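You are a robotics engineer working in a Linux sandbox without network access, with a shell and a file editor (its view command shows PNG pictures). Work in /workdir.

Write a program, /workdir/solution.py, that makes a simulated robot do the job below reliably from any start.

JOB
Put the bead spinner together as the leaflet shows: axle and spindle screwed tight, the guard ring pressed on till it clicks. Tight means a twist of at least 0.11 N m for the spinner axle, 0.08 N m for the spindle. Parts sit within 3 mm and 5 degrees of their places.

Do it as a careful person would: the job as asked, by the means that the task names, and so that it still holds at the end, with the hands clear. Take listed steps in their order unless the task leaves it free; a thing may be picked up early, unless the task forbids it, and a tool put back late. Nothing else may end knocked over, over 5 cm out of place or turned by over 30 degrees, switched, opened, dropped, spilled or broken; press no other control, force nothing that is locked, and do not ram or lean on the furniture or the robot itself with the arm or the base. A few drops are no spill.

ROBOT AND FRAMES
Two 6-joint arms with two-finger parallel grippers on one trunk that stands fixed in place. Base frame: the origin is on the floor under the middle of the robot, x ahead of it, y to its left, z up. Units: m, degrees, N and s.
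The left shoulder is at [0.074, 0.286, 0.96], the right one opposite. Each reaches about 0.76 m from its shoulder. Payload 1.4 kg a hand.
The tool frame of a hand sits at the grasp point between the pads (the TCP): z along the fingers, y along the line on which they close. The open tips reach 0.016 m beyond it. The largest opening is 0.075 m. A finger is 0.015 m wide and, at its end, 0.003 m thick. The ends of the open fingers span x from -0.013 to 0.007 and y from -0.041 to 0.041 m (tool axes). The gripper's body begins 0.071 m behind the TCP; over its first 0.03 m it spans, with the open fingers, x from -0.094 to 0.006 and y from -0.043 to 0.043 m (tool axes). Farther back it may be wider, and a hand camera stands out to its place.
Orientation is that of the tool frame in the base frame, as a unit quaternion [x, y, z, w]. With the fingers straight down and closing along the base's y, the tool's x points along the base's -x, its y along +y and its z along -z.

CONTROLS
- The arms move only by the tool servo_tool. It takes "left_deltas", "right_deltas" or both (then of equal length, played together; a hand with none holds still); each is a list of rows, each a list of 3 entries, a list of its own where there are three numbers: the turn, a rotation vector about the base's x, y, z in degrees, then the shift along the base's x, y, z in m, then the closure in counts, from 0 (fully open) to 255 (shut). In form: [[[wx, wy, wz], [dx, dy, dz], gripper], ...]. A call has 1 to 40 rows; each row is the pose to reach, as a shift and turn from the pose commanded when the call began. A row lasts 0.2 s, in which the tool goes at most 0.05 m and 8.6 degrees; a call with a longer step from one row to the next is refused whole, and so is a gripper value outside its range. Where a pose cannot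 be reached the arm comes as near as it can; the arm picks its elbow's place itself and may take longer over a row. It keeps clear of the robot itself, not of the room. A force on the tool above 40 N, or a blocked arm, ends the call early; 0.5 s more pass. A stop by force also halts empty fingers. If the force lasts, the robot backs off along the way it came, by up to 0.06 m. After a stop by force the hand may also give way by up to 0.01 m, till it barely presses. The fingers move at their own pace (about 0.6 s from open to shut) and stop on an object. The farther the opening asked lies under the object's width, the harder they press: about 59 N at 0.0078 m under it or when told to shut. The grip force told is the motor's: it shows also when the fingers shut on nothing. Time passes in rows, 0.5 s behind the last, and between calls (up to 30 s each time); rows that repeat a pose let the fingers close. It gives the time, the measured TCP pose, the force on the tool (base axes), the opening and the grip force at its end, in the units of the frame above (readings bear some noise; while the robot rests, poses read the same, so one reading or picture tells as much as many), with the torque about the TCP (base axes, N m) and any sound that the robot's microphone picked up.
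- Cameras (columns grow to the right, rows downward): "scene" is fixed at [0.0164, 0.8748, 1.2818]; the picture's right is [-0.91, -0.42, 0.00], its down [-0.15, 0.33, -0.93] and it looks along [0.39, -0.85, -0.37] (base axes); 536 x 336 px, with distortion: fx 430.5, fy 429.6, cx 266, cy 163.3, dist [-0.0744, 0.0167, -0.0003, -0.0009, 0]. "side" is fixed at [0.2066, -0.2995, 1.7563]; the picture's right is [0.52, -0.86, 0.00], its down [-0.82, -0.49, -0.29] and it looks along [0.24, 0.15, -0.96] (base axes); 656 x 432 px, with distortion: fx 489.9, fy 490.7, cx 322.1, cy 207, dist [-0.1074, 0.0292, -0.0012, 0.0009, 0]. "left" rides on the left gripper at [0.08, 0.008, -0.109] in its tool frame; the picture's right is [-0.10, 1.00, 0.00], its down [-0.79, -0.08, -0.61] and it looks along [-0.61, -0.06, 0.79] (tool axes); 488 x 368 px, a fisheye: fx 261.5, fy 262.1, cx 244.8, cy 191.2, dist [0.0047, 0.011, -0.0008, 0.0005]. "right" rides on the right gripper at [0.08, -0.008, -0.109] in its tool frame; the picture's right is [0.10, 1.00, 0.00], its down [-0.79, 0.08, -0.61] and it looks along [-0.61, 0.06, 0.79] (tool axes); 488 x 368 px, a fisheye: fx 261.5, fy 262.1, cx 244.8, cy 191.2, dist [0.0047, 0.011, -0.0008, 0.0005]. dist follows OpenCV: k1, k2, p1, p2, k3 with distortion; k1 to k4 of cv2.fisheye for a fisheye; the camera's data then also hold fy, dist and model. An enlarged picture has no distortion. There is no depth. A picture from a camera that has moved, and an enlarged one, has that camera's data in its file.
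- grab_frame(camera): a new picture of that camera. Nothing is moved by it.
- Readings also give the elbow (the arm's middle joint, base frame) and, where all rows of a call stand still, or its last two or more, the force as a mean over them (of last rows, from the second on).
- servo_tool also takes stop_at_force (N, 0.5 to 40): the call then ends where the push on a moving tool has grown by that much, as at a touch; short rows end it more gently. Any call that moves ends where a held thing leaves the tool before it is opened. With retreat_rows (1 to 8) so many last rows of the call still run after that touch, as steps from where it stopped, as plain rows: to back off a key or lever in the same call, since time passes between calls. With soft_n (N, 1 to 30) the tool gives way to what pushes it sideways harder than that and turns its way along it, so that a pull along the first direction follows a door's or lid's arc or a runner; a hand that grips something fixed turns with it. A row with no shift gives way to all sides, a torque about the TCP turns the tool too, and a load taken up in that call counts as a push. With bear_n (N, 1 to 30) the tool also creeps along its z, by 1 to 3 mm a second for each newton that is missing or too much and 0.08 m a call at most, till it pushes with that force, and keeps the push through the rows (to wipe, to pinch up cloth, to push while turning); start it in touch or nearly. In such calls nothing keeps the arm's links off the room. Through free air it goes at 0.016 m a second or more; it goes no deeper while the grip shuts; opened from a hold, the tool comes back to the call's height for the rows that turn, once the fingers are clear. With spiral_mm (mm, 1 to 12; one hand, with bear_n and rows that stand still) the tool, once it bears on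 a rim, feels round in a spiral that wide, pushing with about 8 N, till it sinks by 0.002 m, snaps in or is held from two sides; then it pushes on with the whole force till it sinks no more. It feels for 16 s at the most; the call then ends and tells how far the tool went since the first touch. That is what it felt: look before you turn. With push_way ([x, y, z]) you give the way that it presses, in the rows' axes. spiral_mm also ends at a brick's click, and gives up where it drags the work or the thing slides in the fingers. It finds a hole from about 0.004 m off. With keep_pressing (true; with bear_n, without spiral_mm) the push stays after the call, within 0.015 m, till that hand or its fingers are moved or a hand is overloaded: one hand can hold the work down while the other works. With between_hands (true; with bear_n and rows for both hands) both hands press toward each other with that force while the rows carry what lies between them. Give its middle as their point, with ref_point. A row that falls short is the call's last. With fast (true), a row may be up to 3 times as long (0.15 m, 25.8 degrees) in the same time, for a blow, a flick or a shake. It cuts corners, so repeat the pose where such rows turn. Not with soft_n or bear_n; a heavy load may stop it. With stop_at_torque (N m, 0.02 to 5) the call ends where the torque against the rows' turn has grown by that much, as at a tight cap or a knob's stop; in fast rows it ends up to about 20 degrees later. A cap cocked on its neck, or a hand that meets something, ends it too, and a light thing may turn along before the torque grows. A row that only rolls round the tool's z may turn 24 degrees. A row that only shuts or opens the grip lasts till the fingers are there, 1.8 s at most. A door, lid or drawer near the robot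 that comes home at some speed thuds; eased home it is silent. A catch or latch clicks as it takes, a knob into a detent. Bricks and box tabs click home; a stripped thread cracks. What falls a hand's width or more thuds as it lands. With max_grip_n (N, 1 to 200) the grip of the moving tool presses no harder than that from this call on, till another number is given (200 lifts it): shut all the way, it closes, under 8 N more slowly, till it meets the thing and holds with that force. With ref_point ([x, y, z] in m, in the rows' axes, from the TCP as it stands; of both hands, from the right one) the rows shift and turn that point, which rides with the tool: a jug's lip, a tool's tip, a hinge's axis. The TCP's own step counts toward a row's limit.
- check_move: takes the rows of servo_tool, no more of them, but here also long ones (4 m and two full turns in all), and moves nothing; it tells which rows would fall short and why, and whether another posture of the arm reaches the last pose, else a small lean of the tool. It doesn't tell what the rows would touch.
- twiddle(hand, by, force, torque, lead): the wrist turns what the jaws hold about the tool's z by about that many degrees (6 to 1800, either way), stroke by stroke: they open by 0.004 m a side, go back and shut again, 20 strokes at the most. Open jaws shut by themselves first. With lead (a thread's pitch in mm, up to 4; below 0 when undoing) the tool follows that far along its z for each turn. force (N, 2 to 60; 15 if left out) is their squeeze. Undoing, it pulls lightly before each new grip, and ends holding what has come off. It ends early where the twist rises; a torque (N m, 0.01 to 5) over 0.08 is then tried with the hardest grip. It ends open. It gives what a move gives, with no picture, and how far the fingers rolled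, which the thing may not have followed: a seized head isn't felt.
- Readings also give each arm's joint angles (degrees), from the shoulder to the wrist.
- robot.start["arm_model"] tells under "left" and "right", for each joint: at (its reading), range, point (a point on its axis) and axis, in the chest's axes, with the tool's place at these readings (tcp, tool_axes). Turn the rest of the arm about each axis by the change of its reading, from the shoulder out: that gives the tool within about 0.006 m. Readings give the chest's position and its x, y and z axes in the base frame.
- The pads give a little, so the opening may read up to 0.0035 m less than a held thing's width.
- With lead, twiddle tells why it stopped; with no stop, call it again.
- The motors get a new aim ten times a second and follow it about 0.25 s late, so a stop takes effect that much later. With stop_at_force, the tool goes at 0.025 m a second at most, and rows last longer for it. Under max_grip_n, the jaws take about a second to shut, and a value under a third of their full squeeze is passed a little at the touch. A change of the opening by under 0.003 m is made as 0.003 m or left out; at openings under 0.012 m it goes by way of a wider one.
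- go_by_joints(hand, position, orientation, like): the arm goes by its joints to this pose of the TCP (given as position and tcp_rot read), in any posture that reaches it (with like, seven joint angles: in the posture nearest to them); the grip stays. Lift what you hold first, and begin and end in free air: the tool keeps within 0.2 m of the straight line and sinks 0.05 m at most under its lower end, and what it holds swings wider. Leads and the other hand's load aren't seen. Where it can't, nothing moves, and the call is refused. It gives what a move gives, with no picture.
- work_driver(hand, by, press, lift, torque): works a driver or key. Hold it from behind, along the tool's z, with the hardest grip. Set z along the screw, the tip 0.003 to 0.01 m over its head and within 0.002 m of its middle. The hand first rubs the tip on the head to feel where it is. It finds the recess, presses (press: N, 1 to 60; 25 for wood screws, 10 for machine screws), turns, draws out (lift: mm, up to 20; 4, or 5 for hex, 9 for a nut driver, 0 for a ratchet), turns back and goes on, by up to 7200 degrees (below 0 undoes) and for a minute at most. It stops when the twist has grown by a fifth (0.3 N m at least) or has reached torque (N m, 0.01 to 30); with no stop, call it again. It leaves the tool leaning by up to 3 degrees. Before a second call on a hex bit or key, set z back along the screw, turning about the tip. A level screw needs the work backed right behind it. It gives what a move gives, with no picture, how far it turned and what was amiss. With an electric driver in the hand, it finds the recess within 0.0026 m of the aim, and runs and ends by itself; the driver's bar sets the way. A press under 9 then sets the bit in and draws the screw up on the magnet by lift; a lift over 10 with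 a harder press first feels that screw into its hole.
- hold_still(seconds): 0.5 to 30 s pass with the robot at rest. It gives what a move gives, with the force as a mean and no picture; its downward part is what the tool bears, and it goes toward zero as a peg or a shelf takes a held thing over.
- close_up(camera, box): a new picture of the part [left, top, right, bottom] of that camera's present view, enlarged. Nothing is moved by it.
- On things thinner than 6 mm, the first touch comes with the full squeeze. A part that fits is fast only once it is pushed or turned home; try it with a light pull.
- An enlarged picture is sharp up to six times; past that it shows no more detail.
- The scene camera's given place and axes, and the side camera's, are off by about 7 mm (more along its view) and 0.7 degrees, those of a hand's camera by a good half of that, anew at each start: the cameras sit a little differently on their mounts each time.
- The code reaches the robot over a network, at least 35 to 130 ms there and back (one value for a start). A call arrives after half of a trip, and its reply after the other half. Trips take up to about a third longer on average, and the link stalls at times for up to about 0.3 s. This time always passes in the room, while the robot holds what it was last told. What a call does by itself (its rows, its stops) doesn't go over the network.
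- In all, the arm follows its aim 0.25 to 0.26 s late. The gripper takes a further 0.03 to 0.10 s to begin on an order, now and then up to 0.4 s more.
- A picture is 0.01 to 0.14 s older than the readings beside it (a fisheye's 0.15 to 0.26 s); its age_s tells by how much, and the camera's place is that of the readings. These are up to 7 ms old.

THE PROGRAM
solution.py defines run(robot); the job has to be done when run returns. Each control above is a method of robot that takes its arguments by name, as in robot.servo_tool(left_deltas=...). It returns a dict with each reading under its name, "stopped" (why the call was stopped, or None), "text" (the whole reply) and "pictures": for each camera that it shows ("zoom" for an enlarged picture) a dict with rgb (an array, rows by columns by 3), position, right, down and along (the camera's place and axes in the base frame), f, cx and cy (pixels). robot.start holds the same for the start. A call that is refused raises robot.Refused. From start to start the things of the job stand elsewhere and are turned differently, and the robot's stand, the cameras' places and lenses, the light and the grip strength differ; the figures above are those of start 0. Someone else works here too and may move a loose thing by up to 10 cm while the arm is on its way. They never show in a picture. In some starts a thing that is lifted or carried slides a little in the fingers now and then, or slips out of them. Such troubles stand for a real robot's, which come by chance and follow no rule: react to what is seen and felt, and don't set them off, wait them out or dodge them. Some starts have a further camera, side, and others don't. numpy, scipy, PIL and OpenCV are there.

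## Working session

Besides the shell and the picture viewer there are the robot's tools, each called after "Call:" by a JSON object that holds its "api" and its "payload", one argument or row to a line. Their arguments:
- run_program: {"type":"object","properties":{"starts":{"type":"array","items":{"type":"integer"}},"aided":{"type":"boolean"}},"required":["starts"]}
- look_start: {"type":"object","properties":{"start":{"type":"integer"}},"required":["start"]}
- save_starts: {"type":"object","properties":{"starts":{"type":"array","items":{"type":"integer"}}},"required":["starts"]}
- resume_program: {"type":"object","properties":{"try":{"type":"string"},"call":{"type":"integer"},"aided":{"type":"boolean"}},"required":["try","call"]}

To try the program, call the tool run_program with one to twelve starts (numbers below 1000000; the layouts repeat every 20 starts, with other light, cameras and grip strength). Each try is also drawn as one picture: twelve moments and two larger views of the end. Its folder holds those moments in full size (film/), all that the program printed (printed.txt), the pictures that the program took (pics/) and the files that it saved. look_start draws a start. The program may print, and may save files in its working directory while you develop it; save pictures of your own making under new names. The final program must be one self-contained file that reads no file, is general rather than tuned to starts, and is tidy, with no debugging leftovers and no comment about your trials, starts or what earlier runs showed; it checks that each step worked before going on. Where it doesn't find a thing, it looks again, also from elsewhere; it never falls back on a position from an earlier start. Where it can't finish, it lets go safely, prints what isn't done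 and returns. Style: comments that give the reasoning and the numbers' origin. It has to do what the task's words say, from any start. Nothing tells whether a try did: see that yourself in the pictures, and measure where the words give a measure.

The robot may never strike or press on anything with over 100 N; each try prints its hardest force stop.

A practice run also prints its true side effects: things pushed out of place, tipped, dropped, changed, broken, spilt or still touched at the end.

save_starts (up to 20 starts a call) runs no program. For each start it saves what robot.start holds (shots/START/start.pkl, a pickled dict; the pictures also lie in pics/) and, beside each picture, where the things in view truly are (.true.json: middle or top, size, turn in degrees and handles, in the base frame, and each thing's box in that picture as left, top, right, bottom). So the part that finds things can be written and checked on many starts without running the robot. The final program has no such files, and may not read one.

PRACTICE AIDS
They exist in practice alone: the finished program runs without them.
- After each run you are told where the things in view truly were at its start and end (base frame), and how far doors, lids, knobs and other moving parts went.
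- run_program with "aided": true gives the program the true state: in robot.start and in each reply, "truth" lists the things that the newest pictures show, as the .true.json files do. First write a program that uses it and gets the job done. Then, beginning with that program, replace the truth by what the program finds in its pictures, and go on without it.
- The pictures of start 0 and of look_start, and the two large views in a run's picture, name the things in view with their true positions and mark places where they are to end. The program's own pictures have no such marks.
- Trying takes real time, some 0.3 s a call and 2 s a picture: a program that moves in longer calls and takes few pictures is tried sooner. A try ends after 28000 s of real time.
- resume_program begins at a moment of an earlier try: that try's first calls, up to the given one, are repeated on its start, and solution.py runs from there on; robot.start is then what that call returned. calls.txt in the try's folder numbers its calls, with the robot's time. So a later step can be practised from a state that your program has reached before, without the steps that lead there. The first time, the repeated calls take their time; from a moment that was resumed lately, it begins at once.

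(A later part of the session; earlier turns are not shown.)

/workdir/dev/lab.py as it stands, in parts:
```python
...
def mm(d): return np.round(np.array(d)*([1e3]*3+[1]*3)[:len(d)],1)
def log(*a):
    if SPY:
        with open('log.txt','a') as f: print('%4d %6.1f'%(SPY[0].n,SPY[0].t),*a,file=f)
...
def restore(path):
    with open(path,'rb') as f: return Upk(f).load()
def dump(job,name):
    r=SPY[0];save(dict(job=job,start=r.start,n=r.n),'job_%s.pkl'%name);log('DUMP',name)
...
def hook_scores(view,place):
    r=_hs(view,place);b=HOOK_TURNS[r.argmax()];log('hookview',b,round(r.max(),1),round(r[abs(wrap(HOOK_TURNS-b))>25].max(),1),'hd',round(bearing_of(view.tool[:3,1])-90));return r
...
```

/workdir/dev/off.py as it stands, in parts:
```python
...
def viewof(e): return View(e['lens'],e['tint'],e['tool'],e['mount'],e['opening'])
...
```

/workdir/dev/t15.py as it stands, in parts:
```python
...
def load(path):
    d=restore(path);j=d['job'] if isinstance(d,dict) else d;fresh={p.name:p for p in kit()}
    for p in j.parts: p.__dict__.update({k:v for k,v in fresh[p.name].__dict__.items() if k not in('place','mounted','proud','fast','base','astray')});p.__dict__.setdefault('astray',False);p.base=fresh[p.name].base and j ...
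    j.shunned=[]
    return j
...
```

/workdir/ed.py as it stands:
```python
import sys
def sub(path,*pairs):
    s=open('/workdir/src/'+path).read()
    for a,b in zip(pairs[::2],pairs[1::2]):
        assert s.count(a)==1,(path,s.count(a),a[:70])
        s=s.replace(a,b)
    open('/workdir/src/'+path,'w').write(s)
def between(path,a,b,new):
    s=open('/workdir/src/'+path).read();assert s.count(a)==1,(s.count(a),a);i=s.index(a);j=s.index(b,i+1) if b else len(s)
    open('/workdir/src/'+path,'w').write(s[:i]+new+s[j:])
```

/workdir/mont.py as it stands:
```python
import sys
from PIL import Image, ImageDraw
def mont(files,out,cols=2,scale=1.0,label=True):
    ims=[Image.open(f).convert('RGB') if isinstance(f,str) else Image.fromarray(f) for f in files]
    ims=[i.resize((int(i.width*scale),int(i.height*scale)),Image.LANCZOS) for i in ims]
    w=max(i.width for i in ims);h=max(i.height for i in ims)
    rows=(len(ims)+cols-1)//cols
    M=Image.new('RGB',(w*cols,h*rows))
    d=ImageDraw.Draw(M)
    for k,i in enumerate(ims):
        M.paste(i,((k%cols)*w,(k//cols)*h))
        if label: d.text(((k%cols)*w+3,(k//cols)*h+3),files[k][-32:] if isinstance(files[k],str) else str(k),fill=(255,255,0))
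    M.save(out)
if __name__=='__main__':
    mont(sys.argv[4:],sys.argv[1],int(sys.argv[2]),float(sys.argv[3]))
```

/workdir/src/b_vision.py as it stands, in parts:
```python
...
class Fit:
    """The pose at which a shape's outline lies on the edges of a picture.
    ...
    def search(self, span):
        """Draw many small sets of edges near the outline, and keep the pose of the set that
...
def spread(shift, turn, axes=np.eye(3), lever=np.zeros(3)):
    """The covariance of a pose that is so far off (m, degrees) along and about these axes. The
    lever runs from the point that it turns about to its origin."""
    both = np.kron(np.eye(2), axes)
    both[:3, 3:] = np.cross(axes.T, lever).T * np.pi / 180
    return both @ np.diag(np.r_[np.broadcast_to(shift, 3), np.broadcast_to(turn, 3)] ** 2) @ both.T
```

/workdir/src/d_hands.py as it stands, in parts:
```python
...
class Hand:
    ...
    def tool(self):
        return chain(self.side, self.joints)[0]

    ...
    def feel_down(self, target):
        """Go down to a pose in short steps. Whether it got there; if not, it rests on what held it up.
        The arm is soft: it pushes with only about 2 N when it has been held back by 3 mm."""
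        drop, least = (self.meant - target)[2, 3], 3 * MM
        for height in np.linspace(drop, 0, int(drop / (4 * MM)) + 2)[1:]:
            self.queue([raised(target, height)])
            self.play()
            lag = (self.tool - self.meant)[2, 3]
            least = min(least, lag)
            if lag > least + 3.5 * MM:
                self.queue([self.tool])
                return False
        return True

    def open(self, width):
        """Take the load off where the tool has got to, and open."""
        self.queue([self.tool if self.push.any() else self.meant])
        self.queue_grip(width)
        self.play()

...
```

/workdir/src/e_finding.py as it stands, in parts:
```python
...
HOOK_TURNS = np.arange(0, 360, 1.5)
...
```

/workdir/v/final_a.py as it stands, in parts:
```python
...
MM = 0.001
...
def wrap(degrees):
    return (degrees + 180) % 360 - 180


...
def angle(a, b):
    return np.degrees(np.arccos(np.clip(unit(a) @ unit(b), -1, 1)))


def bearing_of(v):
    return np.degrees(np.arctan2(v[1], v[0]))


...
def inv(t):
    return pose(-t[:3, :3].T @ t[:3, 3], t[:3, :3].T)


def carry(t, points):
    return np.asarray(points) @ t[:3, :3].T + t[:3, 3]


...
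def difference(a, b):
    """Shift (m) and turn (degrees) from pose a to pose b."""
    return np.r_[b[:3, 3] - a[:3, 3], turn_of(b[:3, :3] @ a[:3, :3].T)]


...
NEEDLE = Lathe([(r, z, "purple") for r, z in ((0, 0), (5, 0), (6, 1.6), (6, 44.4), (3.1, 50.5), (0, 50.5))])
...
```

View /workdir/runs/065_start304/film.png

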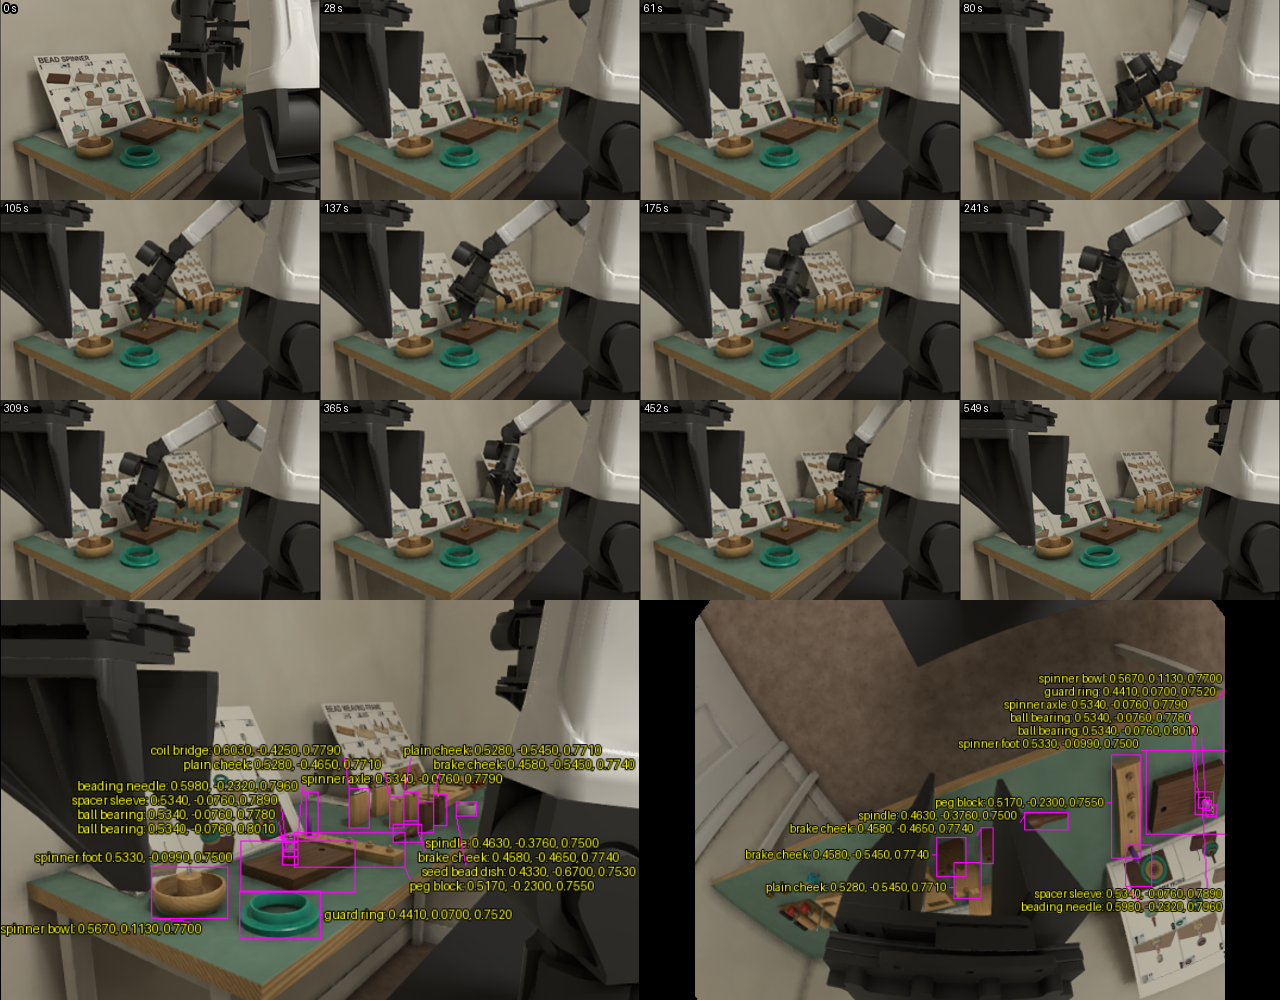

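```bash
cd /workdir && python - <<'EOF'
exec(open('/workdir/ed.py').read())
sub('d_hands.py','''        The arm is soft: it pushes with only about 2 N when it has been held back by 3 mm."""''','''        In free air its lag varies by 2 mm; held back by 4.5 mm, the soft arm pushes with only 3 N."""''','least + 3.5 * MM','least + 4.5 * MM')
EOF
cat dev/off.py; cat > dev/t60.py <<'EOF'
exec(open('/workdir/dev/off.py').read())
import re
data=[]
for f in sorted(glob.glob('runs/05[4-8]_start*/log.txt')+glob.glob('runs/06*_start*/log.txt')):
    L=open(f).read().split('\n');group=[];prev=None;sight=None
    for l in L:
        m=re.search(r' o(\d+) ([lr]) sight',l)
        if m: sight=int(m.group(1))
        m=re.search(r' o(\d+) ([lr]) NEEDLE',l)
        if m: prev=(int(m.group(1)),m.group(2),sight)
        if 'hookview' in l: group.append(prev)
        m=re.search(r'HOOK (\S+) world (\S+) T:needle \[(\S+), (\S+)\] y(\S+) t(\d+) z(\S+) T:r foot \[(\S+), (\S+)\] y(\S+)',l)
        if m:
            if int(m.group(6))<8 and abs(float(m.group(7))-0.745)<0.0006:
                data.append(dict(run=os.path.dirname(f),views=group,true=wrap(float(m.group(5))-float(m.group(10))+90),est=float(m.group(1))))
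            group=[]
        elif 'HOOK' in l or 'TROUBLE' in l: group=[]
print(len(data))
pickle.dump(data,open('v/mounted.pkl','wb'))
for d in data[int(sys.argv[1])::2]:
    out=[]
    for k,side,s in d['views']:
        e=restore('%s/fit%03d.pkl'%(d['run'],k));v=viewof(e);p=e['pose'];s=hook_scores(v,p)
        best=HOOK_TURNS[s.argmax()];off=wrap(HOOK_TURNS-best)
        est=best+np.average(off,weights=np.exp((s-s.max())/0.4)*(abs(off)<12))
        cam=carry(inv(e['guess']),(v.tool@v.mount)[:3,3])-[0,0,0.09]
        d6=difference(e['guess'],p);r=e['guess'][:3,:3]
        out.append('%s az%4d el%3d d%3d err%5.1f sc%5.1f sh%s'%(side,wrap(bearing_of(cam)-90),90-angle(cam,Z),1e3*np.linalg.norm(cam),wrap(est-d['true']),s.max(),np.round(np.r_[d6[:3]@r*1e3,(d6[3:]@r)[:2]],1)))
    print(d['run'][5:],'%4d %5.1f'%(d['true'],wrap(d['est']-d['true'])),' | '.join(out),flush=True)
EOF
(python dev/t60.py 0 > v/t60a.txt 2>&1 & python dev/t60.py 1 > v/t60b.txt 2>&1; wait); sort v/t60a.txt v/t60b.txt | cut -c1-200
```

```text
# offline helpers
import glob,sys,os,pickle
sys.path.insert(0,'/workdir');os.chdir('/workdir')
for f in sorted(glob.glob('/workdir/src/[a-z]_*.py'))+['/workdir/dev/lab.py']: exec(compile(open(f).read(),f,'exec'))
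from mont import mont
def viewof(e): return View(e['lens'],e['tint'],e['tool'],e['mount'],e['opening'])
def refit(path):
    e=restore(path);return Fit(viewof(e),e['shape'],e['guess'],e['spread'],e['covers'])
056_start140   86  -0.7 r az-146 el 57 d218 err  0.5 sc 13.2 sh[ 1.2 -0.8  0.5 -1.3 -0.7] | r az -97 el 52 d216 err  2.4 sc 15.3 sh[ 0.7 -0.7  2.2  0.2  0. ]
056_start140   90   0.7 r az-146 el 57 d218 err  1.5 sc 13.1 sh[-0.6 -0.9  1.3 -1.1 -0.6] | r az -96 el 52 d215 err  4.6 sc 15.2 sh[-0.4 -0.9  1.8  0.2  0.2]
056_start147   92  -1.2 l az -19 el 55 d225 err  0.1 sc 10.8 sh[-0.2 -2.2 -1.4 -0.1 -0.1] | l az -68 el 55 d225 err -0.2 sc 14.4 sh[ 1.4  0.1  3.3 -0.  -0.3]
056_start150   89   0.5 r az-159 el 61 d214 err -0.3 sc 12.0 sh[-0.3 -0.4  0.9 -1.4  0.3] | r az 126 el 71 d212 err -1.9 sc 11.3 sh[-0.4 -0.4  2.2 -0.   1. ]
056_start161   87  -0.9 r az-147 el 56 d221 err -0.4 sc 13.2 sh[ 0.2 -2.3  3.1 -1.1 -0.4] | r az -97 el 51 d221 err  2.4 sc 15.1 sh[ 0.5 -1.1  2.6  0.2  0.2]
056_start161   92  -1.5 r az-147 el 56 d220 err -0.8 sc 13.0 sh[ 0.7 -1.7  2.7 -0.8 -0.4] | r az -97 el 52 d223 err  2.0 sc 15.1 sh[ 0.3 -1.2  2.8  0.3  0.3]
056_start162   89   1.4 r az 130 el 72 d218 err  1.4 sc 10.6 sh[-1.1 -0.   0.5 -0.6  1.6] | r az -77 el 71 d220 err  0.9 sc 13.2 sh[-2.2 -1.   0.4  0.8 -0.1]
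056_start162   92   0.7 r az 132 el 72 d221 err  2.0 sc  8.2 sh[-1.9 -0.6  1.2 -0.9  2.2] | r az -77 el 71 d219 err -0.1 sc 13.1 sh[-0.3 -0.7  0.5  0.7 -0.8]
056_start163   90   0.7 r az 127 el 71 d225 err  0.9 sc 12.1 sh[-0.8  0.2  1.2 -0.3  1. ] | r az -81 el 70 d224 err -1.0 sc 12.8 sh[ 5.3 -0.2  2.5  0.6 -1.6]
057_start164   31  -1.2 r az-150 el 57 d217 err -0.9 sc 13.8 sh[ 0.3 -1.5  2.3 -1.1 -0.6] | r az-101 el 57 d214 err  0.7 sc 13.5 sh[ 0.8 -1.   2.3 -0.1 -0.7]
057_start164   92  -0.9 r az-150 el 56 d217 err  0.8 sc 12.6 sh[-0.  -0.4  1.4 -0.9 -0.4] | r az-100 el 57 d214 err -0.2 sc 14.6 sh[ 0.9 -0.7  2.1 -0.3 -0.8]
057_start165   88  -0.1 r az-152 el 57 d212 err  1.9 sc 13.1 sh[-0.2 -0.   0.4 -0.5 -0.1] | r az-101 el 58 d211 err  0.7 sc 14.7 sh[ 0.5 -0.9  1.3  0.2 -0.7]
057_start166   91  -0.3 r az 127 el 70 d231 err  2.2 sc 10.7 sh[-1.3 -0.4  2.8 -0.9  1.7] | r az -80 el 69 d228 err -0.6 sc 11.7 sh[ 1.8 -1.3  2.   0.3 -1.6]
057_start166   97  -0.3 r az 126 el 70 d230 err  0.2 sc 11.3 sh[-0.1  0.7  1.1 -0.3  0.4] | r az -81 el 69 d230 err -0.1 sc 13.0 sh[ 9.1 -0.3  2.7 -0.1 -1.9]
057_start169   92  -1.0 r az-136 el 52 d218 err -0.5 sc 13.6 sh[ 0.4 -1.4  2.4 -0.3 -1.1] | l az 145 el 51 d219 err -1.9 sc 12.0 sh[ 0.7  1.5 -0.3  0.3  0.2]
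057_start171   90   0.6 r az 130 el 72 d220 err  3.1 sc 10.1 sh[-1.7 -1.   3.4 -1.4  2.4] | r az -78 el 71 d218 err -1.1 sc 12.3 sh[ 2.1 -0.3  1.4  0.7 -1.6]
057_start172   89  -2.0 r az-133 el 45 d229 err  2.9 sc 12.3 sh[ 0.7 -0.7  2.1 -0.5 -0.5] | l az 155 el 41 d222 err -3.5 sc 10.3 sh[ 1.6  3.4 -1.5  0.1 -0. ]
057_start172   92  -2.5 r az-134 el 45 d226 err  2.4 sc 12.6 sh[ 0.7 -1.5  2.3 -0.5 -0.9] | l az 156 el 41 d221 err -2.7 sc 10.4 sh[ 0.7  2.1 -1.   0.1  0.2]
057_start172   95  -2.4 r az-133 el 46 d228 err  0.7 sc 12.7 sh[ 0.3 -1.   2.2 -0.5 -0.9] | l az 155 el 41 d224 err -2.8 sc 10.0 sh[ 1.2  3.6 -1.9  0.1 -0.2]
057_start172   96  -2.6 r az-134 el 45 d229 err  0.4 sc 12.5 sh[ 1.1 -1.1  1.5 -0.3 -0.8] | l az 155 el 41 d222 err -2.9 sc 10.3 sh[ 1.2  3.1 -1.5  0.1  0.4]
057_start173   90   0.8 r az-154 el 57 d230 err  1.8 sc 12.4 sh[-1.7  0.2  1.3 -1.2 -0.5] | r az-104 el 56 d227 err  1.7 sc 14.6 sh[-0.1 -0.5  2.3  0.2 -0.2]
057_start175   86  -1.5 r az-156 el 51 d223 err -1.0 sc 12.0 sh[ 0.5 -1.   1.9 -0.9 -0.4] | r az-105 el 46 d219 err  3.9 sc 15.3 sh[ 0.4 -1.   2.4  0.1  0.5]
057_start175   90  -1.7 r az-154 el 51 d225 err -2.1 sc 11.9 sh[ 0.4 -0.8  2.1 -0.5 -0.3] | r az-104 el 45 d218 err  3.0 sc 15.2 sh[ 0.5 -0.8  2.8  0.   0.6]
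057_start176   89  -0.7 r az-134 el 62 d216 err -0.1 sc 13.6 sh[ 0.2 -1.2  2.1 -0.7 -0.1] | l az 136 el 55 d221 err -1.8 sc 12.4 sh[ 0.5  1.5 -0.8  0.3  0.3]
057_start178   89  -3.8 r az-135 el 57 d213 err -0.2 sc 13.7 sh[-0.3 -0.7  1.3 -0.9 -0.3] | l az 144 el 52 d214 err -3.9 sc 11.6 sh[ 1.3  1.9 -1.3  0.1  0.2]
057_start178   94  -3.1 r az-134 el 56 d210 err -0.3 sc 13.5 sh[ 0.1 -0.9  1.8 -0.7 -0.3] | l az 144 el 52 d213 err -3.7 sc 11.7 sh[ 0.8  1.4 -0.3  0.   0.2]
057_start179   92  -0.9 r az-148 el 56 d228 err  0.5 sc 12.8 sh[ 0.1 -0.   1.6 -1.  -0.3] | r az-100 el 51 d225 err  2.6 sc 14.9 sh[ 0.8 -0.6  2.6 -0.2  0.3]
057_start179   97  -1.6 r az-149 el 56 d226 err -0.5 sc 12.6 sh[-0.2 -0.7  1.3 -0.9 -0.5] | r az-100 el 51 d224 err  1.0 sc 14.8 sh[ 0.7 -1.5  3.2 -0.1 -0.2]
061_start222   89   0.2 r az 124 el 72 d211 err  1.1 sc 11.3 sh[-0.1  0.3  0.8 -0.2  1.1] | r az -86 el 72 d209 err -0.2 sc 10.8 sh[ 0.8 -0.6  2.2  0.5 -2.3]
061_start223   89   0.9 r az 118 el 70 d223 err  2.8 sc 12.0 sh[-1.3 -0.3  2.4 -0.4  2.2] | r az -90 el 70 d223 err -0.3 sc 13.0 sh[ 2.7 -0.9  2.4  0.1 -1.4]
061_start225   88  -1.2 r az-152 el 57 d211 err  1.2 sc 12.4 sh[-1.3 -0.6  1.8 -1.  -0.6] | r az-102 el 57 d211 err  2.0 sc 14.7 sh[-0.4 -0.5  2.1 -0.1 -0.1]
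061_start225   92  -0.8 r az-152 el 56 d209 err  0.4 sc 12.3 sh[-0.9 -0.7  1.6 -0.9 -0.8] | r az-101 el 57 d211 err  1.0 sc 14.7 sh[-0.4 -0.7  1.6 -0.  -0.2]
061_start226   90   0.8 r az 133 el 71 d221 err -0.1 sc 11.5 sh[-0.3  0.4  1.6 -0.3  0.9] | r az -77 el 70 d224 err  0.1 sc 12.8 sh[ 7.6 -0.1  2.   0.3 -1.7]
061_start226   93   1.4 r az 134 el 72 d223 err  1.2 sc 11.4 sh[-1.  -0.4  2.  -0.6  1.3] | r az -76 el 71 d222 err -0.5 sc 12.3 sh[ 2.8 -0.5  1.4  0.9 -1.6]
061_start227   91   0.2 l az -22 el 58 d222 err  0.9 sc 11.4 sh[ 0.  -2.2 -0.4  0.1  0. ] | l az -69 el 57 d219 err  0.4 sc 13.7 sh[ 1.1 -0.1  4.1 -0.  -0.2]
061_start227  101  -0.2 l az -22 el 58 d222 err  0.8 sc 12.0 sh[ 0.7 -1.1 -0.1  0.1 -0. ] | l az -69 el 57 d218 err  0.8 sc 14.4 sh[ 1.3  0.2  3.4 -0.2 -0.4]
061_start227  119  89.1 l az  71 el 58 d221 err 90.8 sc 12.4 sh[-1.2  2.9 -4.7 -0.7 -1.1] | l az  21 el 56 d219 err 91.0 sc 14.5 sh[ 1.8  0.4 -5.9 -0.9 -0.3]
061_start227  136  -2.0 l az -22 el 57 d215 err  1.2 sc 14.4 sh[ 0.8 -2.1 -0.4  0.4  0.1] | l az -70 el 57 d220 err  0.7 sc 14.2 sh[ 1.1 -0.4  2.9 -0.  -0.3]
062_start230   90   0.8 r az-156 el 61 d215 err  1.5 sc 12.8 sh[-0.9  0.1  0.9 -0.3  0.3] | r az 127 el 70 d217 err -0.3 sc 11.7 sh[-0.8 -0.2  2.4 -0.2  0.9]
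062_start231   90   0.8 r az 130 el 69 d214 err  0.7 sc 12.1 sh[-0.5  0.2  0.6 -0.4  0.4] | r az -76 el 69 d212 err  0.0 sc 13.1 sh[ 0.1 -0.6  1.3  0.4 -1.1]
062_start232   89  -4.8 r az-139 el 46 d222 err -0.8 sc 12.4 sh[ 0.4 -0.7  2.4 -0.6 -0.7] | l az 151 el 40 d223 err -6.9 sc 10.1 sh[ 1.4  3.7 -1.2  0.4 -0.2]
062_start232   94  -4.0 r az-140 el 46 d220 err -0.4 sc 11.0 sh[-0.3 -1.   2.5 -0.5 -0.7] | l az 151 el 40 d223 err -5.9 sc 10.6 sh[ 0.7  2.7 -1.2 -0.2  0.1]
062_start233   88   0.3 r az-150 el 57 d218 err  1.2 sc 12.9 sh[ 0.5 -1.3  2.  -1.2 -0.3] | r az -99 el 56 d219 err  1.6 sc 14.7 sh[ 7.8 -1.   2.6 -0.1 -0.8]
062_start234   88   2.0 r az-153 el 55 d216 err  2.1 sc 11.5 sh[-0.8 -0.2  1.7 -0.9 -0.5] | r az-103 el 56 d214 err  1.4 sc 14.6 sh[-0.1 -0.1  2.1  0.1 -0.4]
062_start235   89  -1.6 r az-156 el 50 d218 err -0.6 sc 11.6 sh[ 0.1 -0.8  1.7 -0.9 -0.6] | r az-106 el 46 d219 err  2.5 sc 15.1 sh[ 0.  -1.   2.7  0.1  0.7]
062_start235   91  -1.0 r az-155 el 51 d222 err -1.0 sc 11.9 sh[-0.4 -1.2  1.9 -0.8 -0.6] | r az-105 el 46 d217 err  3.0 sc 15.1 sh[ 0.2 -1.2  2.9  0.2  0.4]
062_start236   91  -1.1 r az-130 el 61 d224 err -0.6 sc 13.6 sh[ 0.4 -1.3  1.9 -0.8 -0.5] | l az 136 el 55 d218 err -1.3 sc 12.1 sh[ 1.4  1.4 -2.1 -0.1  0.5]
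062_start237   86  -2.0 r az-145 el 51 d223 err -2.6 sc 13.2 sh[ 0.1 -0.8  2.1 -0.8 -0.7] | r az -96 el 45 d221 err  5.0 sc 15.4 sh[-0.2 -0.9  2.2  0.1  0.6]
062_start237   92  -1.0 r az-146 el 51 d224 err -1.5 sc 12.8 sh[ 0.3 -0.4  1.7 -0.9 -0.6] | r az -95 el 45 d221 err  3.8 sc 15.3 sh[-0.5 -0.4  1.9  0.   0.5]
062_start238   88  -2.5 r az-138 el 57 d219 err  0.9 sc 13.3 sh[-0.2 -0.7  1.1 -1.  -0.2] | l az 142 el 50 d223 err -7.2 sc 10.7 sh[ 1.8  2.3 -1.3 -0.2 -0.6]
062_start238   92  -3.7 r az-138 el 57 d220 err -0.4 sc 13.4 sh[-0.2 -0.7  1.4 -1.  -0.3] | l az 142 el 50 d223 err -9.8 sc 10.7 sh[ 0.6  2.1 -1.8 -0.1 -0.6]
062_start239   89  -1.3 r az-153 el 57 d215 err  0.3 sc 13.0 sh[ 0.1 -1.1  1.5 -1.2 -0.6] | r az-105 el 52 d217 err  2.0 sc 14.9 sh[ 0.3 -1.2  2.4  0.1  0.3]
062_start240   89  -0.9 r az-156 el 51 d220 err -0.5 sc 11.2 sh[-0.6 -0.8  1.  -0.8 -0.6] | r az-105 el 45 d219 err  2.7 sc 15.2 sh[ 0.  -1.5  2.6  0.1  0.4]
062_start241   89  -0.1 r az-155 el 56 d222 err  0.8 sc 12.2 sh[-0.  -1.3  1.9 -1.1 -0.7] | r az-104 el 51 d224 err  3.9 sc 14.8 sh[-1.1 -0.8  1.6  0.1  0.9]
064_start252   89  -1.5 r az-140 el 45 d215 err -0.7 sc 12.0 sh[ 0.8 -1.6  1.7 -0.4 -0.8] | l az 150 el 41 d213 err -2.2 sc  9.7 sh[ 1.8  2.8 -1.2 -0.1 -0.1]
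064_start252   93   0.0 r az-140 el 47 d221 err  1.8 sc 11.8 sh[ 0.4 -0.9  1.8 -0.5 -1. ] | l az 151 el 40 d213 err -1.5 sc  9.6 sh[ 1.5  2.7 -0.7 -0.4 -0.3]
064_start252   93  -2.3 r az-139 el 46 d214 err -0.7 sc 12.3 sh[ 0.6 -0.4  1.9 -0.3 -0.9] | l az 151 el 40 d212 err -3.3 sc  9.0 sh[ 1.4  2.9 -1.1 -0.3  0.1]
064_start252   97  -0.9 r az-140 el 46 d219 err  1.0 sc 11.5 sh[ 0.8 -0.9  2.2 -0.7 -0.7] | l az 151 el 40 d214 err -2.0 sc  9.7 sh[ 1.4  1.8 -0.9 -0.1 -0.2]
064_start252   97  -1.2 r az-139 el 46 d218 err  0.3 sc 10.7 sh[ 0.9 -1.4  2.5 -0.6 -1. ] | l az 149 el 40 d210 err -2.8 sc  9.9 sh[ 1.6  2.1 -0.6 -0.2 -0.2]
064_start252   98  -2.0 r az-139 el 46 d219 err -0.4 sc 11.1 sh[ 0.5 -0.3  2.1 -0.5 -1. ] | l az 150 el 40 d209 err -3.9 sc  9.6 sh[ 1.4  3.  -1.1 -0.2 -0.5]
064_start252   99  -2.7 r az-140 el 46 d221 err  0.0 sc 10.5 sh[ 0.9 -1.3  2.2 -0.4 -0.7] | l az 152 el 39 d214 err -4.5 sc  9.6 sh[ 1.7  2.4 -0.9 -0.2 -0.2]
064_start253   88   0.5 r az-152 el 56 d222 err -0.1 sc 11.9 sh[-0.5 -0.5  1.1 -1.4 -0.6] | r az-102 el 56 d220 err  1.4 sc 14.7 sh[ 0.3 -0.6  2.2  0.2 -0.5]
064_start253   92   0.7 r az-153 el 56 d221 err  1.5 sc 12.0 sh[-1.   0.4  0.8 -0.3 -0.1] | r az-102 el 56 d219 err -0.2 sc 14.7 sh[ 0.5 -0.7  2.   0.1 -0.6]
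064_start254   88   0.2 r az-154 el 55 d228 err -0.4 sc 12.2 sh[ 0.  -1.3  1.5 -1.3 -0.7] | r az-103 el 56 d222 err  1.8 sc 14.6 sh[ 0.1 -0.8  2.  -0.  -0.1]
064_start255   86   2.3 r az-153 el 53 d220 err  2.1 sc 11.8 sh[ 0.1 -1.1  2.1 -0.8 -0.4] | r az-105 el 46 d212 err  2.7 sc 15.3 sh[ 0.  -1.   2.6 -0.   0.8]
064_start256   93  -1.7 r az-134 el 61 d223 err -1.6 sc 13.4 sh[ 0.4 -1.2  1.7 -1.  -0.4] | l az 135 el 56 d221 err -2.0 sc 12.7 sh[ 0.7  0.6 -0.8 -0.2  0.4]
064_start257   90   0.9 r az-153 el 51 d219 err -0.4 sc 11.8 sh[-0.8 -0.7  1.5 -0.6 -0.5] | r az-104 el 45 d215 err  3.8 sc 15.2 sh[-0.6 -1.   2.5  0.1  0.6]
064_start258   86  -2.3 r az-136 el 55 d218 err  0.8 sc 13.6 sh[-0.1 -0.   0.1 -0.9  0. ] | l az 144 el 50 d226 err -6.8 sc  9.6 sh[ 1.1  1.2 -0.2 -0.1 -0.2]
064_start258   93  -5.4 r az-136 el 55 d219 err -0.3 sc 13.3 sh[-0.2 -0.6  1.2 -0.5 -0.3] | l az 143 el 50 d223 err -9.2 sc  9.9 sh[ 2.3  2.9 -2.1  0.3 -0.5]
064_start258   95  -4.3 r az-136 el 55 d217 err -0.2 sc 13.3 sh[ 0.2 -1.2  2.  -0.8 -0.4] | l az 143 el 50 d221 err -8.8 sc 10.3 sh[ 1.8  2.3 -1.6  0.1 -0.5]
064_start259   90   1.5 r az-151 el 56 d214 err  1.1 sc 12.7 sh[-0.  -0.4  1.6 -0.8 -0.1] | r az-101 el 51 d212 err  2.3 sc 14.9 sh[ 0.7 -0.9  2.8  0.  -0.1]
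064_start260   90   1.1 r az-158 el 50 d223 err  0.6 sc 11.3 sh[-0.1 -0.8  1.8 -0.8 -0.7] | r az-108 el 45 d222 err  2.9 sc 15.0 sh[ 0.5 -1.1  2.7  0.1  0.4]
064_start261   88  -0.4 r az-153 el 56 d219 err -0.9 sc 12.8 sh[ 0.8 -0.1  1.1 -1.2  0.1] | r az-101 el 52 d223 err  0.4 sc 15.0 sh[ 0.6 -1.1  2.7 -0.2  0. ]
064_start261   90   0.9 r az-152 el 56 d222 err -0.7 sc 12.7 sh[-0.2 -0.5  1.6 -1.3 -0.3] | r az-101 el 52 d223 err  2.8 sc 14.9 sh[-0.5 -0.6  2.7 -0.1  0.6]
064_start307   90   1.1 l az -24 el 55 d216 err  1.5 sc 11.4 sh[-0.2 -5.1 -1.3 -0.4  0.2] | l az -73 el 56 d216 err  0.6 sc 14.3 sh[ 0.8 -1.2  5.1 -0.3 -0.5]
75
75
```

```bash
cd /workdir && sed -n '/^def rest_spread/,/^def /p' src/*.py | head -20; sed -n '/^def spread/,/^def /p' src/*.py | head -20; cat > dev/t61.py <<'EOF'
exec(open('/workdir/dev/off.py').read())
data=[d for d in pickle.load(open('v/mounted.pkl','rb')) if abs(wrap(d['est']-d['true']))<30]
def peak(s):
    best=HOOK_TURNS[s.argmax()];off=wrap(HOOK_TURNS-best)
    return best+np.average(off,weights=np.exp((s-s.max())/0.4)*(abs(off)<12))
res=[]
for d in data[int(sys.argv[1])::2]:
    R={}
    for k,side,s in d['views']:
        e=restore('%s/fit%03d.pkl'%(d['run'],k));v=viewof(e)
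        P=dict(now=e['pose'],seat=e['guess'],
               B=Fit(v,NEEDLE,e['guess'],spread(np.array([1.5,1.5,0.3])*MM,[1.5,1.5,0.01]),e['covers']).pose,
               C=Fit(v,NEEDLE,e['guess'],spread(np.array([1.5,1.5,0.3])*MM,[0.5,0.5,0.01]),e['covers']).pose)
        for n,p in P.items(): R.setdefault(n,[]).append(hook_scores(v,p))
    res.append((d,R))
    print(d['run'][5:],d['true'],*['%s %5.1f (%s)'%(n,wrap(peak(sum(S))-d['true']),' '.join('%5.1f'%wrap(peak(s)-d['true']) for s in S)) for n,S in R.items()],flush=True)
pickle.dump(res,open('v/t61_%s.pkl'%sys.argv[1],'wb'))
EOF
(python dev/t61.py 0 > v/t61a.txt 2>&1 & python dev/t61.py 1 > v/t61b.txt 2>&1; wait); sort v/t61a.txt v/t61b.txt | grep -E 'start(172|178|232|238|252|258|255|237|257|147|162)' | cut -c1-200; python - <<'EOF'
import re,numpy as np
L=open('/workdir/v/t61a.txt').read()+open('/workdir/v/t61b.txt').read()
for n in ('now','seat','B','C'):
    e=np.array([float(x) for x in re.findall(n+r' +(\S+) \(',L)]);print(n,len(e),e.mean().round(2),e.std().round(2),np.sort(abs(e))[-5:])
EOF
```

```text
def rest_spread(shape, place, shift, rise):
    """How far off a resting part may be: mostly along the table, and in its heading."""
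    return spread([shift, shift, rise], [1, 1, 0.01 if is_round(shape, place) else min(8, 2 * shift / MM)])


def free_fit(view, shape, place, earlier=None):
def spread(shift, turn, axes=np.eye(3), lever=np.zeros(3)):
    """The covariance of a pose that is so far off (m, degrees) along and about these axes. The
    lever runs from the point that it turns about to its origin."""
    both = np.kron(np.eye(2), axes)
    both[:3, 3:] = np.cross(axes.T, lever).T * np.pi / 180
    return both @ np.diag(np.r_[np.broadcast_to(shift, 3), np.broadcast_to(turn, 3)] ** 2) @ both.T


# ---------------------------------------------------------------- the parts

# Sizes in mm, as measured in enlarged pictures of the parts.
GREY, BRASS, DARK, PALE = "grey", "brass", "dark wood", "pale wood"
FOOT = Block((162, 116, 20.5), DARK, [(-23, 7.25, BRASS), (63, 6.5, None)])
NEEDLE_HOLE = np.array([63, 0, 20.5]) * MM
AXLE_IN_HOLE = NEEDLE_HOLE - 8.5 * MM * Z          # it then stands on its collar
RACK = Block((216, 44, 15), PALE)
PEG = Lathe([(0, 0, GREY), (4, 0, GREY), (4, 30, GREY), (0, 30, GREY)])
PEGS = np.array([-90, -48, -6]) * MM
AXLE = Lathe([(0, 0, GREY), (2.5, 0, GREY), (3, 0.6, GREY), (3, 8.5, BRASS), (11.5, 8.5, BRASS),
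              (13, 9.4, BRASS), (13, 17.6, BRASS), (12, 19.8, BRASS), (6, 19.8, BRASS),
056_start147 92.0 now  -0.2 (  0.1  -0.2) seat   1.0 (  0.3   2.1) B   0.6 (  0.5   0.9) C   0.6 (  0.2   1.5)
056_start162 89.0 now   1.2 (  1.4   0.9) seat   0.8 ( -0.3   1.9) B   0.5 (  0.8   0.2) C   0.5 (  0.2   1.2)
056_start162 92.0 now   0.7 (  2.0  -0.1) seat   0.2 ( -1.8   1.5) B   0.1 (  0.2  -0.3) C  -0.6 ( -1.8   0.6)
057_start172 89.0 now  -0.5 (  2.9  -3.5) seat   0.4 ( 10.2  -8.3) B   0.1 (  2.4  -0.8) C   0.4 (  3.9  -1.6)
057_start172 92.0 now  -0.7 (  2.4  -2.7) seat  -0.9 (  8.5  -5.8) B  -0.9 (  1.9  -1.8) C  -0.6 (  3.4  -2.3)
057_start172 95.0 now  -1.0 (  0.7  -2.8) seat  -0.1 (  9.0  -6.2) B  -0.6 (  1.6  -1.5) C  -0.9 (  5.2  -2.2)
057_start172 96.0 now  -1.5 (  0.4  -2.9) seat  -2.1 (  4.7  -8.0) B  -1.1 (  1.1  -2.0) C  -0.9 (  2.5  -2.8)
057_start178 89.0 now  -2.0 ( -0.2  -3.9) seat  -2.5 (  3.9  -6.8) B  -1.7 ( -0.2  -3.1) C  -1.4 (  0.8  -3.4)
057_start178 94.0 now  -1.8 ( -0.3  -3.7) seat  -2.1 (  3.4  -7.5) B  -1.7 ( -0.3  -3.4) C  -1.5 (  0.6  -3.7)
062_start232 89.0 now  -3.0 ( -0.8  -6.9) seat  -2.0 (  8.1 -11.0) B  -2.7 ( -0.9  -3.7) C  -1.9 (  0.3  -4.3)
062_start232 94.0 now  -3.1 ( -0.4  -5.9) seat  -1.7 (  9.4 -10.5) B  -2.9 ( -0.3  -5.0) C  -2.2 (  1.5  -5.1)
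062_start237 86.0 now   2.1 ( -2.6   5.0) seat   7.0 (  7.0   6.5) B   1.6 ( -1.5   3.8) C   2.7 (  1.2   4.4)
062_start237 92.0 now   1.4 ( -1.5   3.8) seat   6.9 (  6.6   7.5) B   0.7 ( -1.3   2.6) C   2.5 (  1.2   3.6)
062_start238 88.0 now  -3.4 (  0.9  -7.2) seat  -2.2 (  4.3  -8.2) B  -1.5 (  0.8  -5.5) C  -1.6 (  1.7  -4.9)
062_start238 92.0 now  -4.0 ( -0.4  -9.8) seat  -0.7 (  3.6  -8.4) B  -2.6 ( -0.3  -7.6) C  -2.0 (  0.7  -6.8)
064_start252 89.0 now  -1.5 ( -0.7  -2.2) seat  -0.7 (  2.1  -8.1) B   0.3 ( -0.2   0.4) C  -1.0 (  0.8  -1.5)
064_start252 93.0 now   0.0 (  1.8  -1.5) seat  -0.8 (  9.8 -10.4) B   0.0 (  2.1  -1.4) C  -0.2 (  3.8  -1.5)
064_start252 93.0 now  -2.3 ( -0.7  -3.3) seat  -0.9 (  6.7 -11.9) B  -1.8 ( -0.2  -2.5) C  -1.8 (  1.2  -2.9)
064_start252 97.0 now  -0.9 (  1.0  -2.0) seat   0.7 (  7.2  -3.1) B  -0.4 (  1.1  -1.1) C  -0.1 (  2.6  -2.2)
064_start252 97.0 now  -1.2 (  0.3  -2.8) seat   0.8 (  9.0 -10.9) B  -0.7 (  1.4  -1.8) C  -0.5 (  3.6  -2.5)
064_start252 98.0 now  -2.0 ( -0.4  -3.9) seat   1.1 (  9.9 -11.4) B  -2.0 ( -0.4  -2.9) C  -1.8 (  1.7  -3.3)
064_start252 99.0 now  -2.7 (  0.0  -4.5) seat  -2.8 (  7.1  -7.4) B  -1.7 (  1.0  -3.1) C  -2.0 (  2.7  -4.4)
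064_start255 86.0 now   2.3 (  2.1   2.7) seat   5.9 (  6.1   5.2) B   2.1 (  2.3   1.9) C   3.3 (  3.7   2.4)
064_start257 90.0 now   0.9 ( -0.4   3.8) seat   7.2 (  6.7   7.9) B   0.5 ( -0.5   2.4) C   2.3 (  1.6   3.7)
064_start258 86.0 now  -2.3 (  0.8  -6.8) seat  -3.4 (  2.7  -8.1) B  -0.3 (  0.9  -5.8) C  -0.3 (  1.4  -6.7)
064_start258 93.0 now  -5.4 ( -0.3  -9.2) seat  -4.3 (  3.7 -10.3) B  -3.1 ( -0.3  -6.2) C  -3.9 (  0.6  -6.7)
064_start258 95.0 now  -4.3 ( -0.2  -8.8) seat  -3.3 (  3.5  -9.3) B  -2.8 (  0.0  -5.6) C  -2.7 (  1.0  -6.4)
now 74 -0.16 1.6 [3.1 3.4 4.  4.3 5.4]
seat 74 1.63 3.58 [7.2 7.2 7.7 8.4 8.6]
B 74 0.07 1.31 [2.8 2.9 3.1 3.1 3.5]
C 74 0.6 1.66 [3.3 3.4 3.4 3.7 3.9]
```

```bash
cd /workdir && grep -n -E 'STEM|^HOOK|^NEEDLE =' -A1 src/c_parts.py; cat > dev/t62.py <<'EOF'
exec(open('/workdir/dev/off.py').read())
data=[d for d in pickle.load(open('v/mounted.pkl','rb')) if abs(wrap(d['est']-d['true']))<30 and abs(d['true']-90)<12]
HOOK_TURNS=np.arange(69,112,1.5)
H0,S0=HOOK.copy(),STEM.copy()
res=[]
for d in data[int(sys.argv[1])::2]:
    R={}
    for k,side,s in d['views']:
        e=restore('%s/fit%03d.pkl'%(d['run'],k));v=viewof(e)
        P=dict(now=e['pose'],seat=e['guess'],
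               B=Fit(v,NEEDLE,e['guess'],spread(np.array([1.5,1.5,0.3])*MM,[1.5,1.5,0.01]),e['covers']).pose,
               C=Fit(v,NEEDLE,e['guess'],spread(np.array([1.5,1.5,0.3])*MM,[0.5,0.5,0.01]),e['covers']).pose)
        for n,p in P.items():
            for dh in (0,1,2,3):
                HOOK,STEM=H0+dh*MM*Z,S0+dh*MM*Z
                R.setdefault((n,dh),[]).append(hook_scores(v,p))
    res.append((d,R))
pickle.dump(res,open('v/t62_%s.pkl'%sys.argv[1],'wb'))
EOF
(python dev/t62.py 0 & python dev/t62.py 1; wait); python - <<'EOF'
import pickle,numpy as np
res=pickle.load(open('/workdir/v/t62_0.pkl','rb'))+pickle.load(open('/workdir/v/t62_1.pkl','rb'))
T=np.arange(69,112,1.5)
def peak(s):
    b=T[s.argmax()];off=T-b
    return b+np.average(off,weights=np.exp((s-s.max())/0.4)*(abs(off)<12))
for k in res[0][1]:
    e=np.array([peak(sum(R[k]))-d['true'] for d,R in res]);pv=np.array([peak(s)-d['true'] for d,R in res for s in R[k]])
    print(k,len(e),e.mean().round(2),e.std().round(2),np.sort(abs(e))[-4:].round(1),'per view',pv.mean().round(2),pv.std().round(2),'score',np.mean([s.max() for d,R in res for s in R[k]]).round(2))
EOF
```

```text
27:NEEDLE = Lathe([(r, z, "purple") for r, z in ((0, 0), (5, 0), (6, 1.6), (6, 44.4), (3.1, 50.5), (0, 50.5))])
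28-# The needle's wire rises from the handle and bends toward +x through two fifths of a circle.
29:STEM = np.arange(51, 90.5)[:, None] * Z * MM
30:HOOK = np.array([(10.9, 0, 90.4) - 10.9 * rot(Y, a) @ X for a in range(5, 146, 5)]) * MM
31-Traceback (most recent call last):
  File "/workdir/dev/t62.py", line 16, in <module>
    R.setdefault((n,dh),[]).append(hook_scores(v,p))
                                   ~~~~~~~~~~~^^^^^
  File "/workdir/dev/lab.py", line 111, in hook_scores
    r=_hs(view,place);b=HOOK_TURNS[r.argmax()];log('hookview',b,round(r.max(),1),round(r[abs(wrap(HOOK_TURNS-b))>25].max(),1),'hd',round(bearing_of(view.tool[:3,1])-90));return r
                                                                                       ~~~~~~~~~~~~~~~~~~~~~~~~~~~~~~~~~^^
    return umr_maximum(a, axis, None, out, keepdims, initial, where)
ValueError: zero-size array to reduction operation maximum which has no identity
Traceback (most recent call last):
  File "/workdir/dev/t62.py", line 16, in <module>
    R.setdefault((n,dh),[]).append(hook_scores(v,p))
                                   ~~~~~~~~~~~^^^^^
  File "/workdir/dev/lab.py", line 111, in hook_scores
    r=_hs(view,place);b=HOOK_TURNS[r.argmax()];log('hookview',b,round(r.max(),1),round(r[abs(wrap(HOOK_TURNS-b))>25].max(),1),'hd',round(bearing_of(view.tool[:3,1])-90));return r
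                                                                                       ~~~~~~~~~~~~~~~~~~~~~~~~~~~~~~~~~^^
ValueError: zero-size array to reduction operation maximum which has no identity
Traceback (most recent call last):
  File "<stdin>", line 2, in <module>
FileNotFoundError: [Errno 2] No such file or directory: '/workdir/v/t62_0.pkl'
```

```bash
cd /workdir && sed -i 's/append(hook_scores(v,p))/append(_hs(v,p))/; s/for dh in (0,1,2,3)/for dh in (0,0.7,1.4,2.1)/' dev/t62.py; cat > dev/t63.py <<'EOF'
import pickle,numpy as np
res=pickle.load(open('/workdir/v/t62_0.pkl','rb'))+pickle.load(open('/workdir/v/t62_1.pkl','rb'))
T=np.arange(69,112,1.5)
def peak(s):
    b=T[s.argmax()];off=T-b
    return b+np.average(off,weights=np.exp((s-s.max())/0.4)*(abs(off)<12))
for k in res[0][1]:
    e=np.array([peak(sum(R[k]))-d['true'] for d,R in res]);pv=np.array([peak(s)-d['true'] for d,R in res for s in R[k]])
    print(k,len(e),e.mean().round(2),e.std().round(2),np.sort(abs(e))[-4:].round(1),'per view',pv.mean().round(2),pv.std().round(2),'score',np.mean([s.max() for d,R in res for s in R[k]]).round(2))
EOF
(python dev/t62.py 0 & python dev/t62.py 1; wait); python dev/t63.py
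```

```text
('now', 0) 72 -0.17 1.62 [3.4 4.  4.3 5.4] per view -0.04 2.51 score 12.58
('now', 0.7) 72 -0.55 1.29 [3.1 3.3 3.6 5.6] per view -0.47 2.03 score 12.47
('now', 1.4) 72 -0.86 1.17 [3.  3.2 3.2 4.2] per view -0.87 1.88 score 12.22
('now', 2.1) 72 -1.37 1.37 [3.7 3.9 4.  4.1] per view -1.46 2.24 score 11.83
('seat', 0) 72 1.63 3.63 [7.2 7.7 8.4 8.6] per view 1.77 5.76 score 11.99
('seat', 0.7) 72 1.09 2.87 [5.8 6.3 6.7 7.4] per view 1.28 4.48 score 12.15
('seat', 1.4) 72 0.57 2.33 [4.8 5.5 6.  6.1] per view 0.75 3.55 score 12.26
('seat', 2.1) 72 0.15 1.82 [4.  4.8 4.8 5.2] per view 0.23 2.97 score 12.28
('B', 0) 72 0.06 1.32 [2.9 3.1 3.1 3.5] per view 0.2 1.98 score 12.68
('B', 0.7) 72 -0.28 1.11 [2.6 2.7 2.8 3.3] per view -0.26 1.41 score 12.59
('B', 1.4) 72 -0.71 1.18 [2.7 2.7 3.3 3.6] per view -0.72 1.46 score 12.35
('B', 2.1) 72 -1.09 1.42 [3.6 3.6 3.8 4. ] per view -1.21 1.94 score 11.95
('C', 0) 72 0.58 1.67 [3.4 3.4 3.7 3.9] per view 0.85 2.47 score 12.7
('C', 0.7) 72 0.16 1.19 [2.3 2.6 2.6 2.7] per view 0.24 1.63 score 12.71
('C', 1.4) 72 -0.27 1.0 [2.3 2.4 2.4 2.6] per view -0.23 1.18 score 12.61
('C', 2.1) 72 -0.6 1.04 [2.3 2.5 2.7 2.8] per view -0.67 1.22 score 12.36
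```

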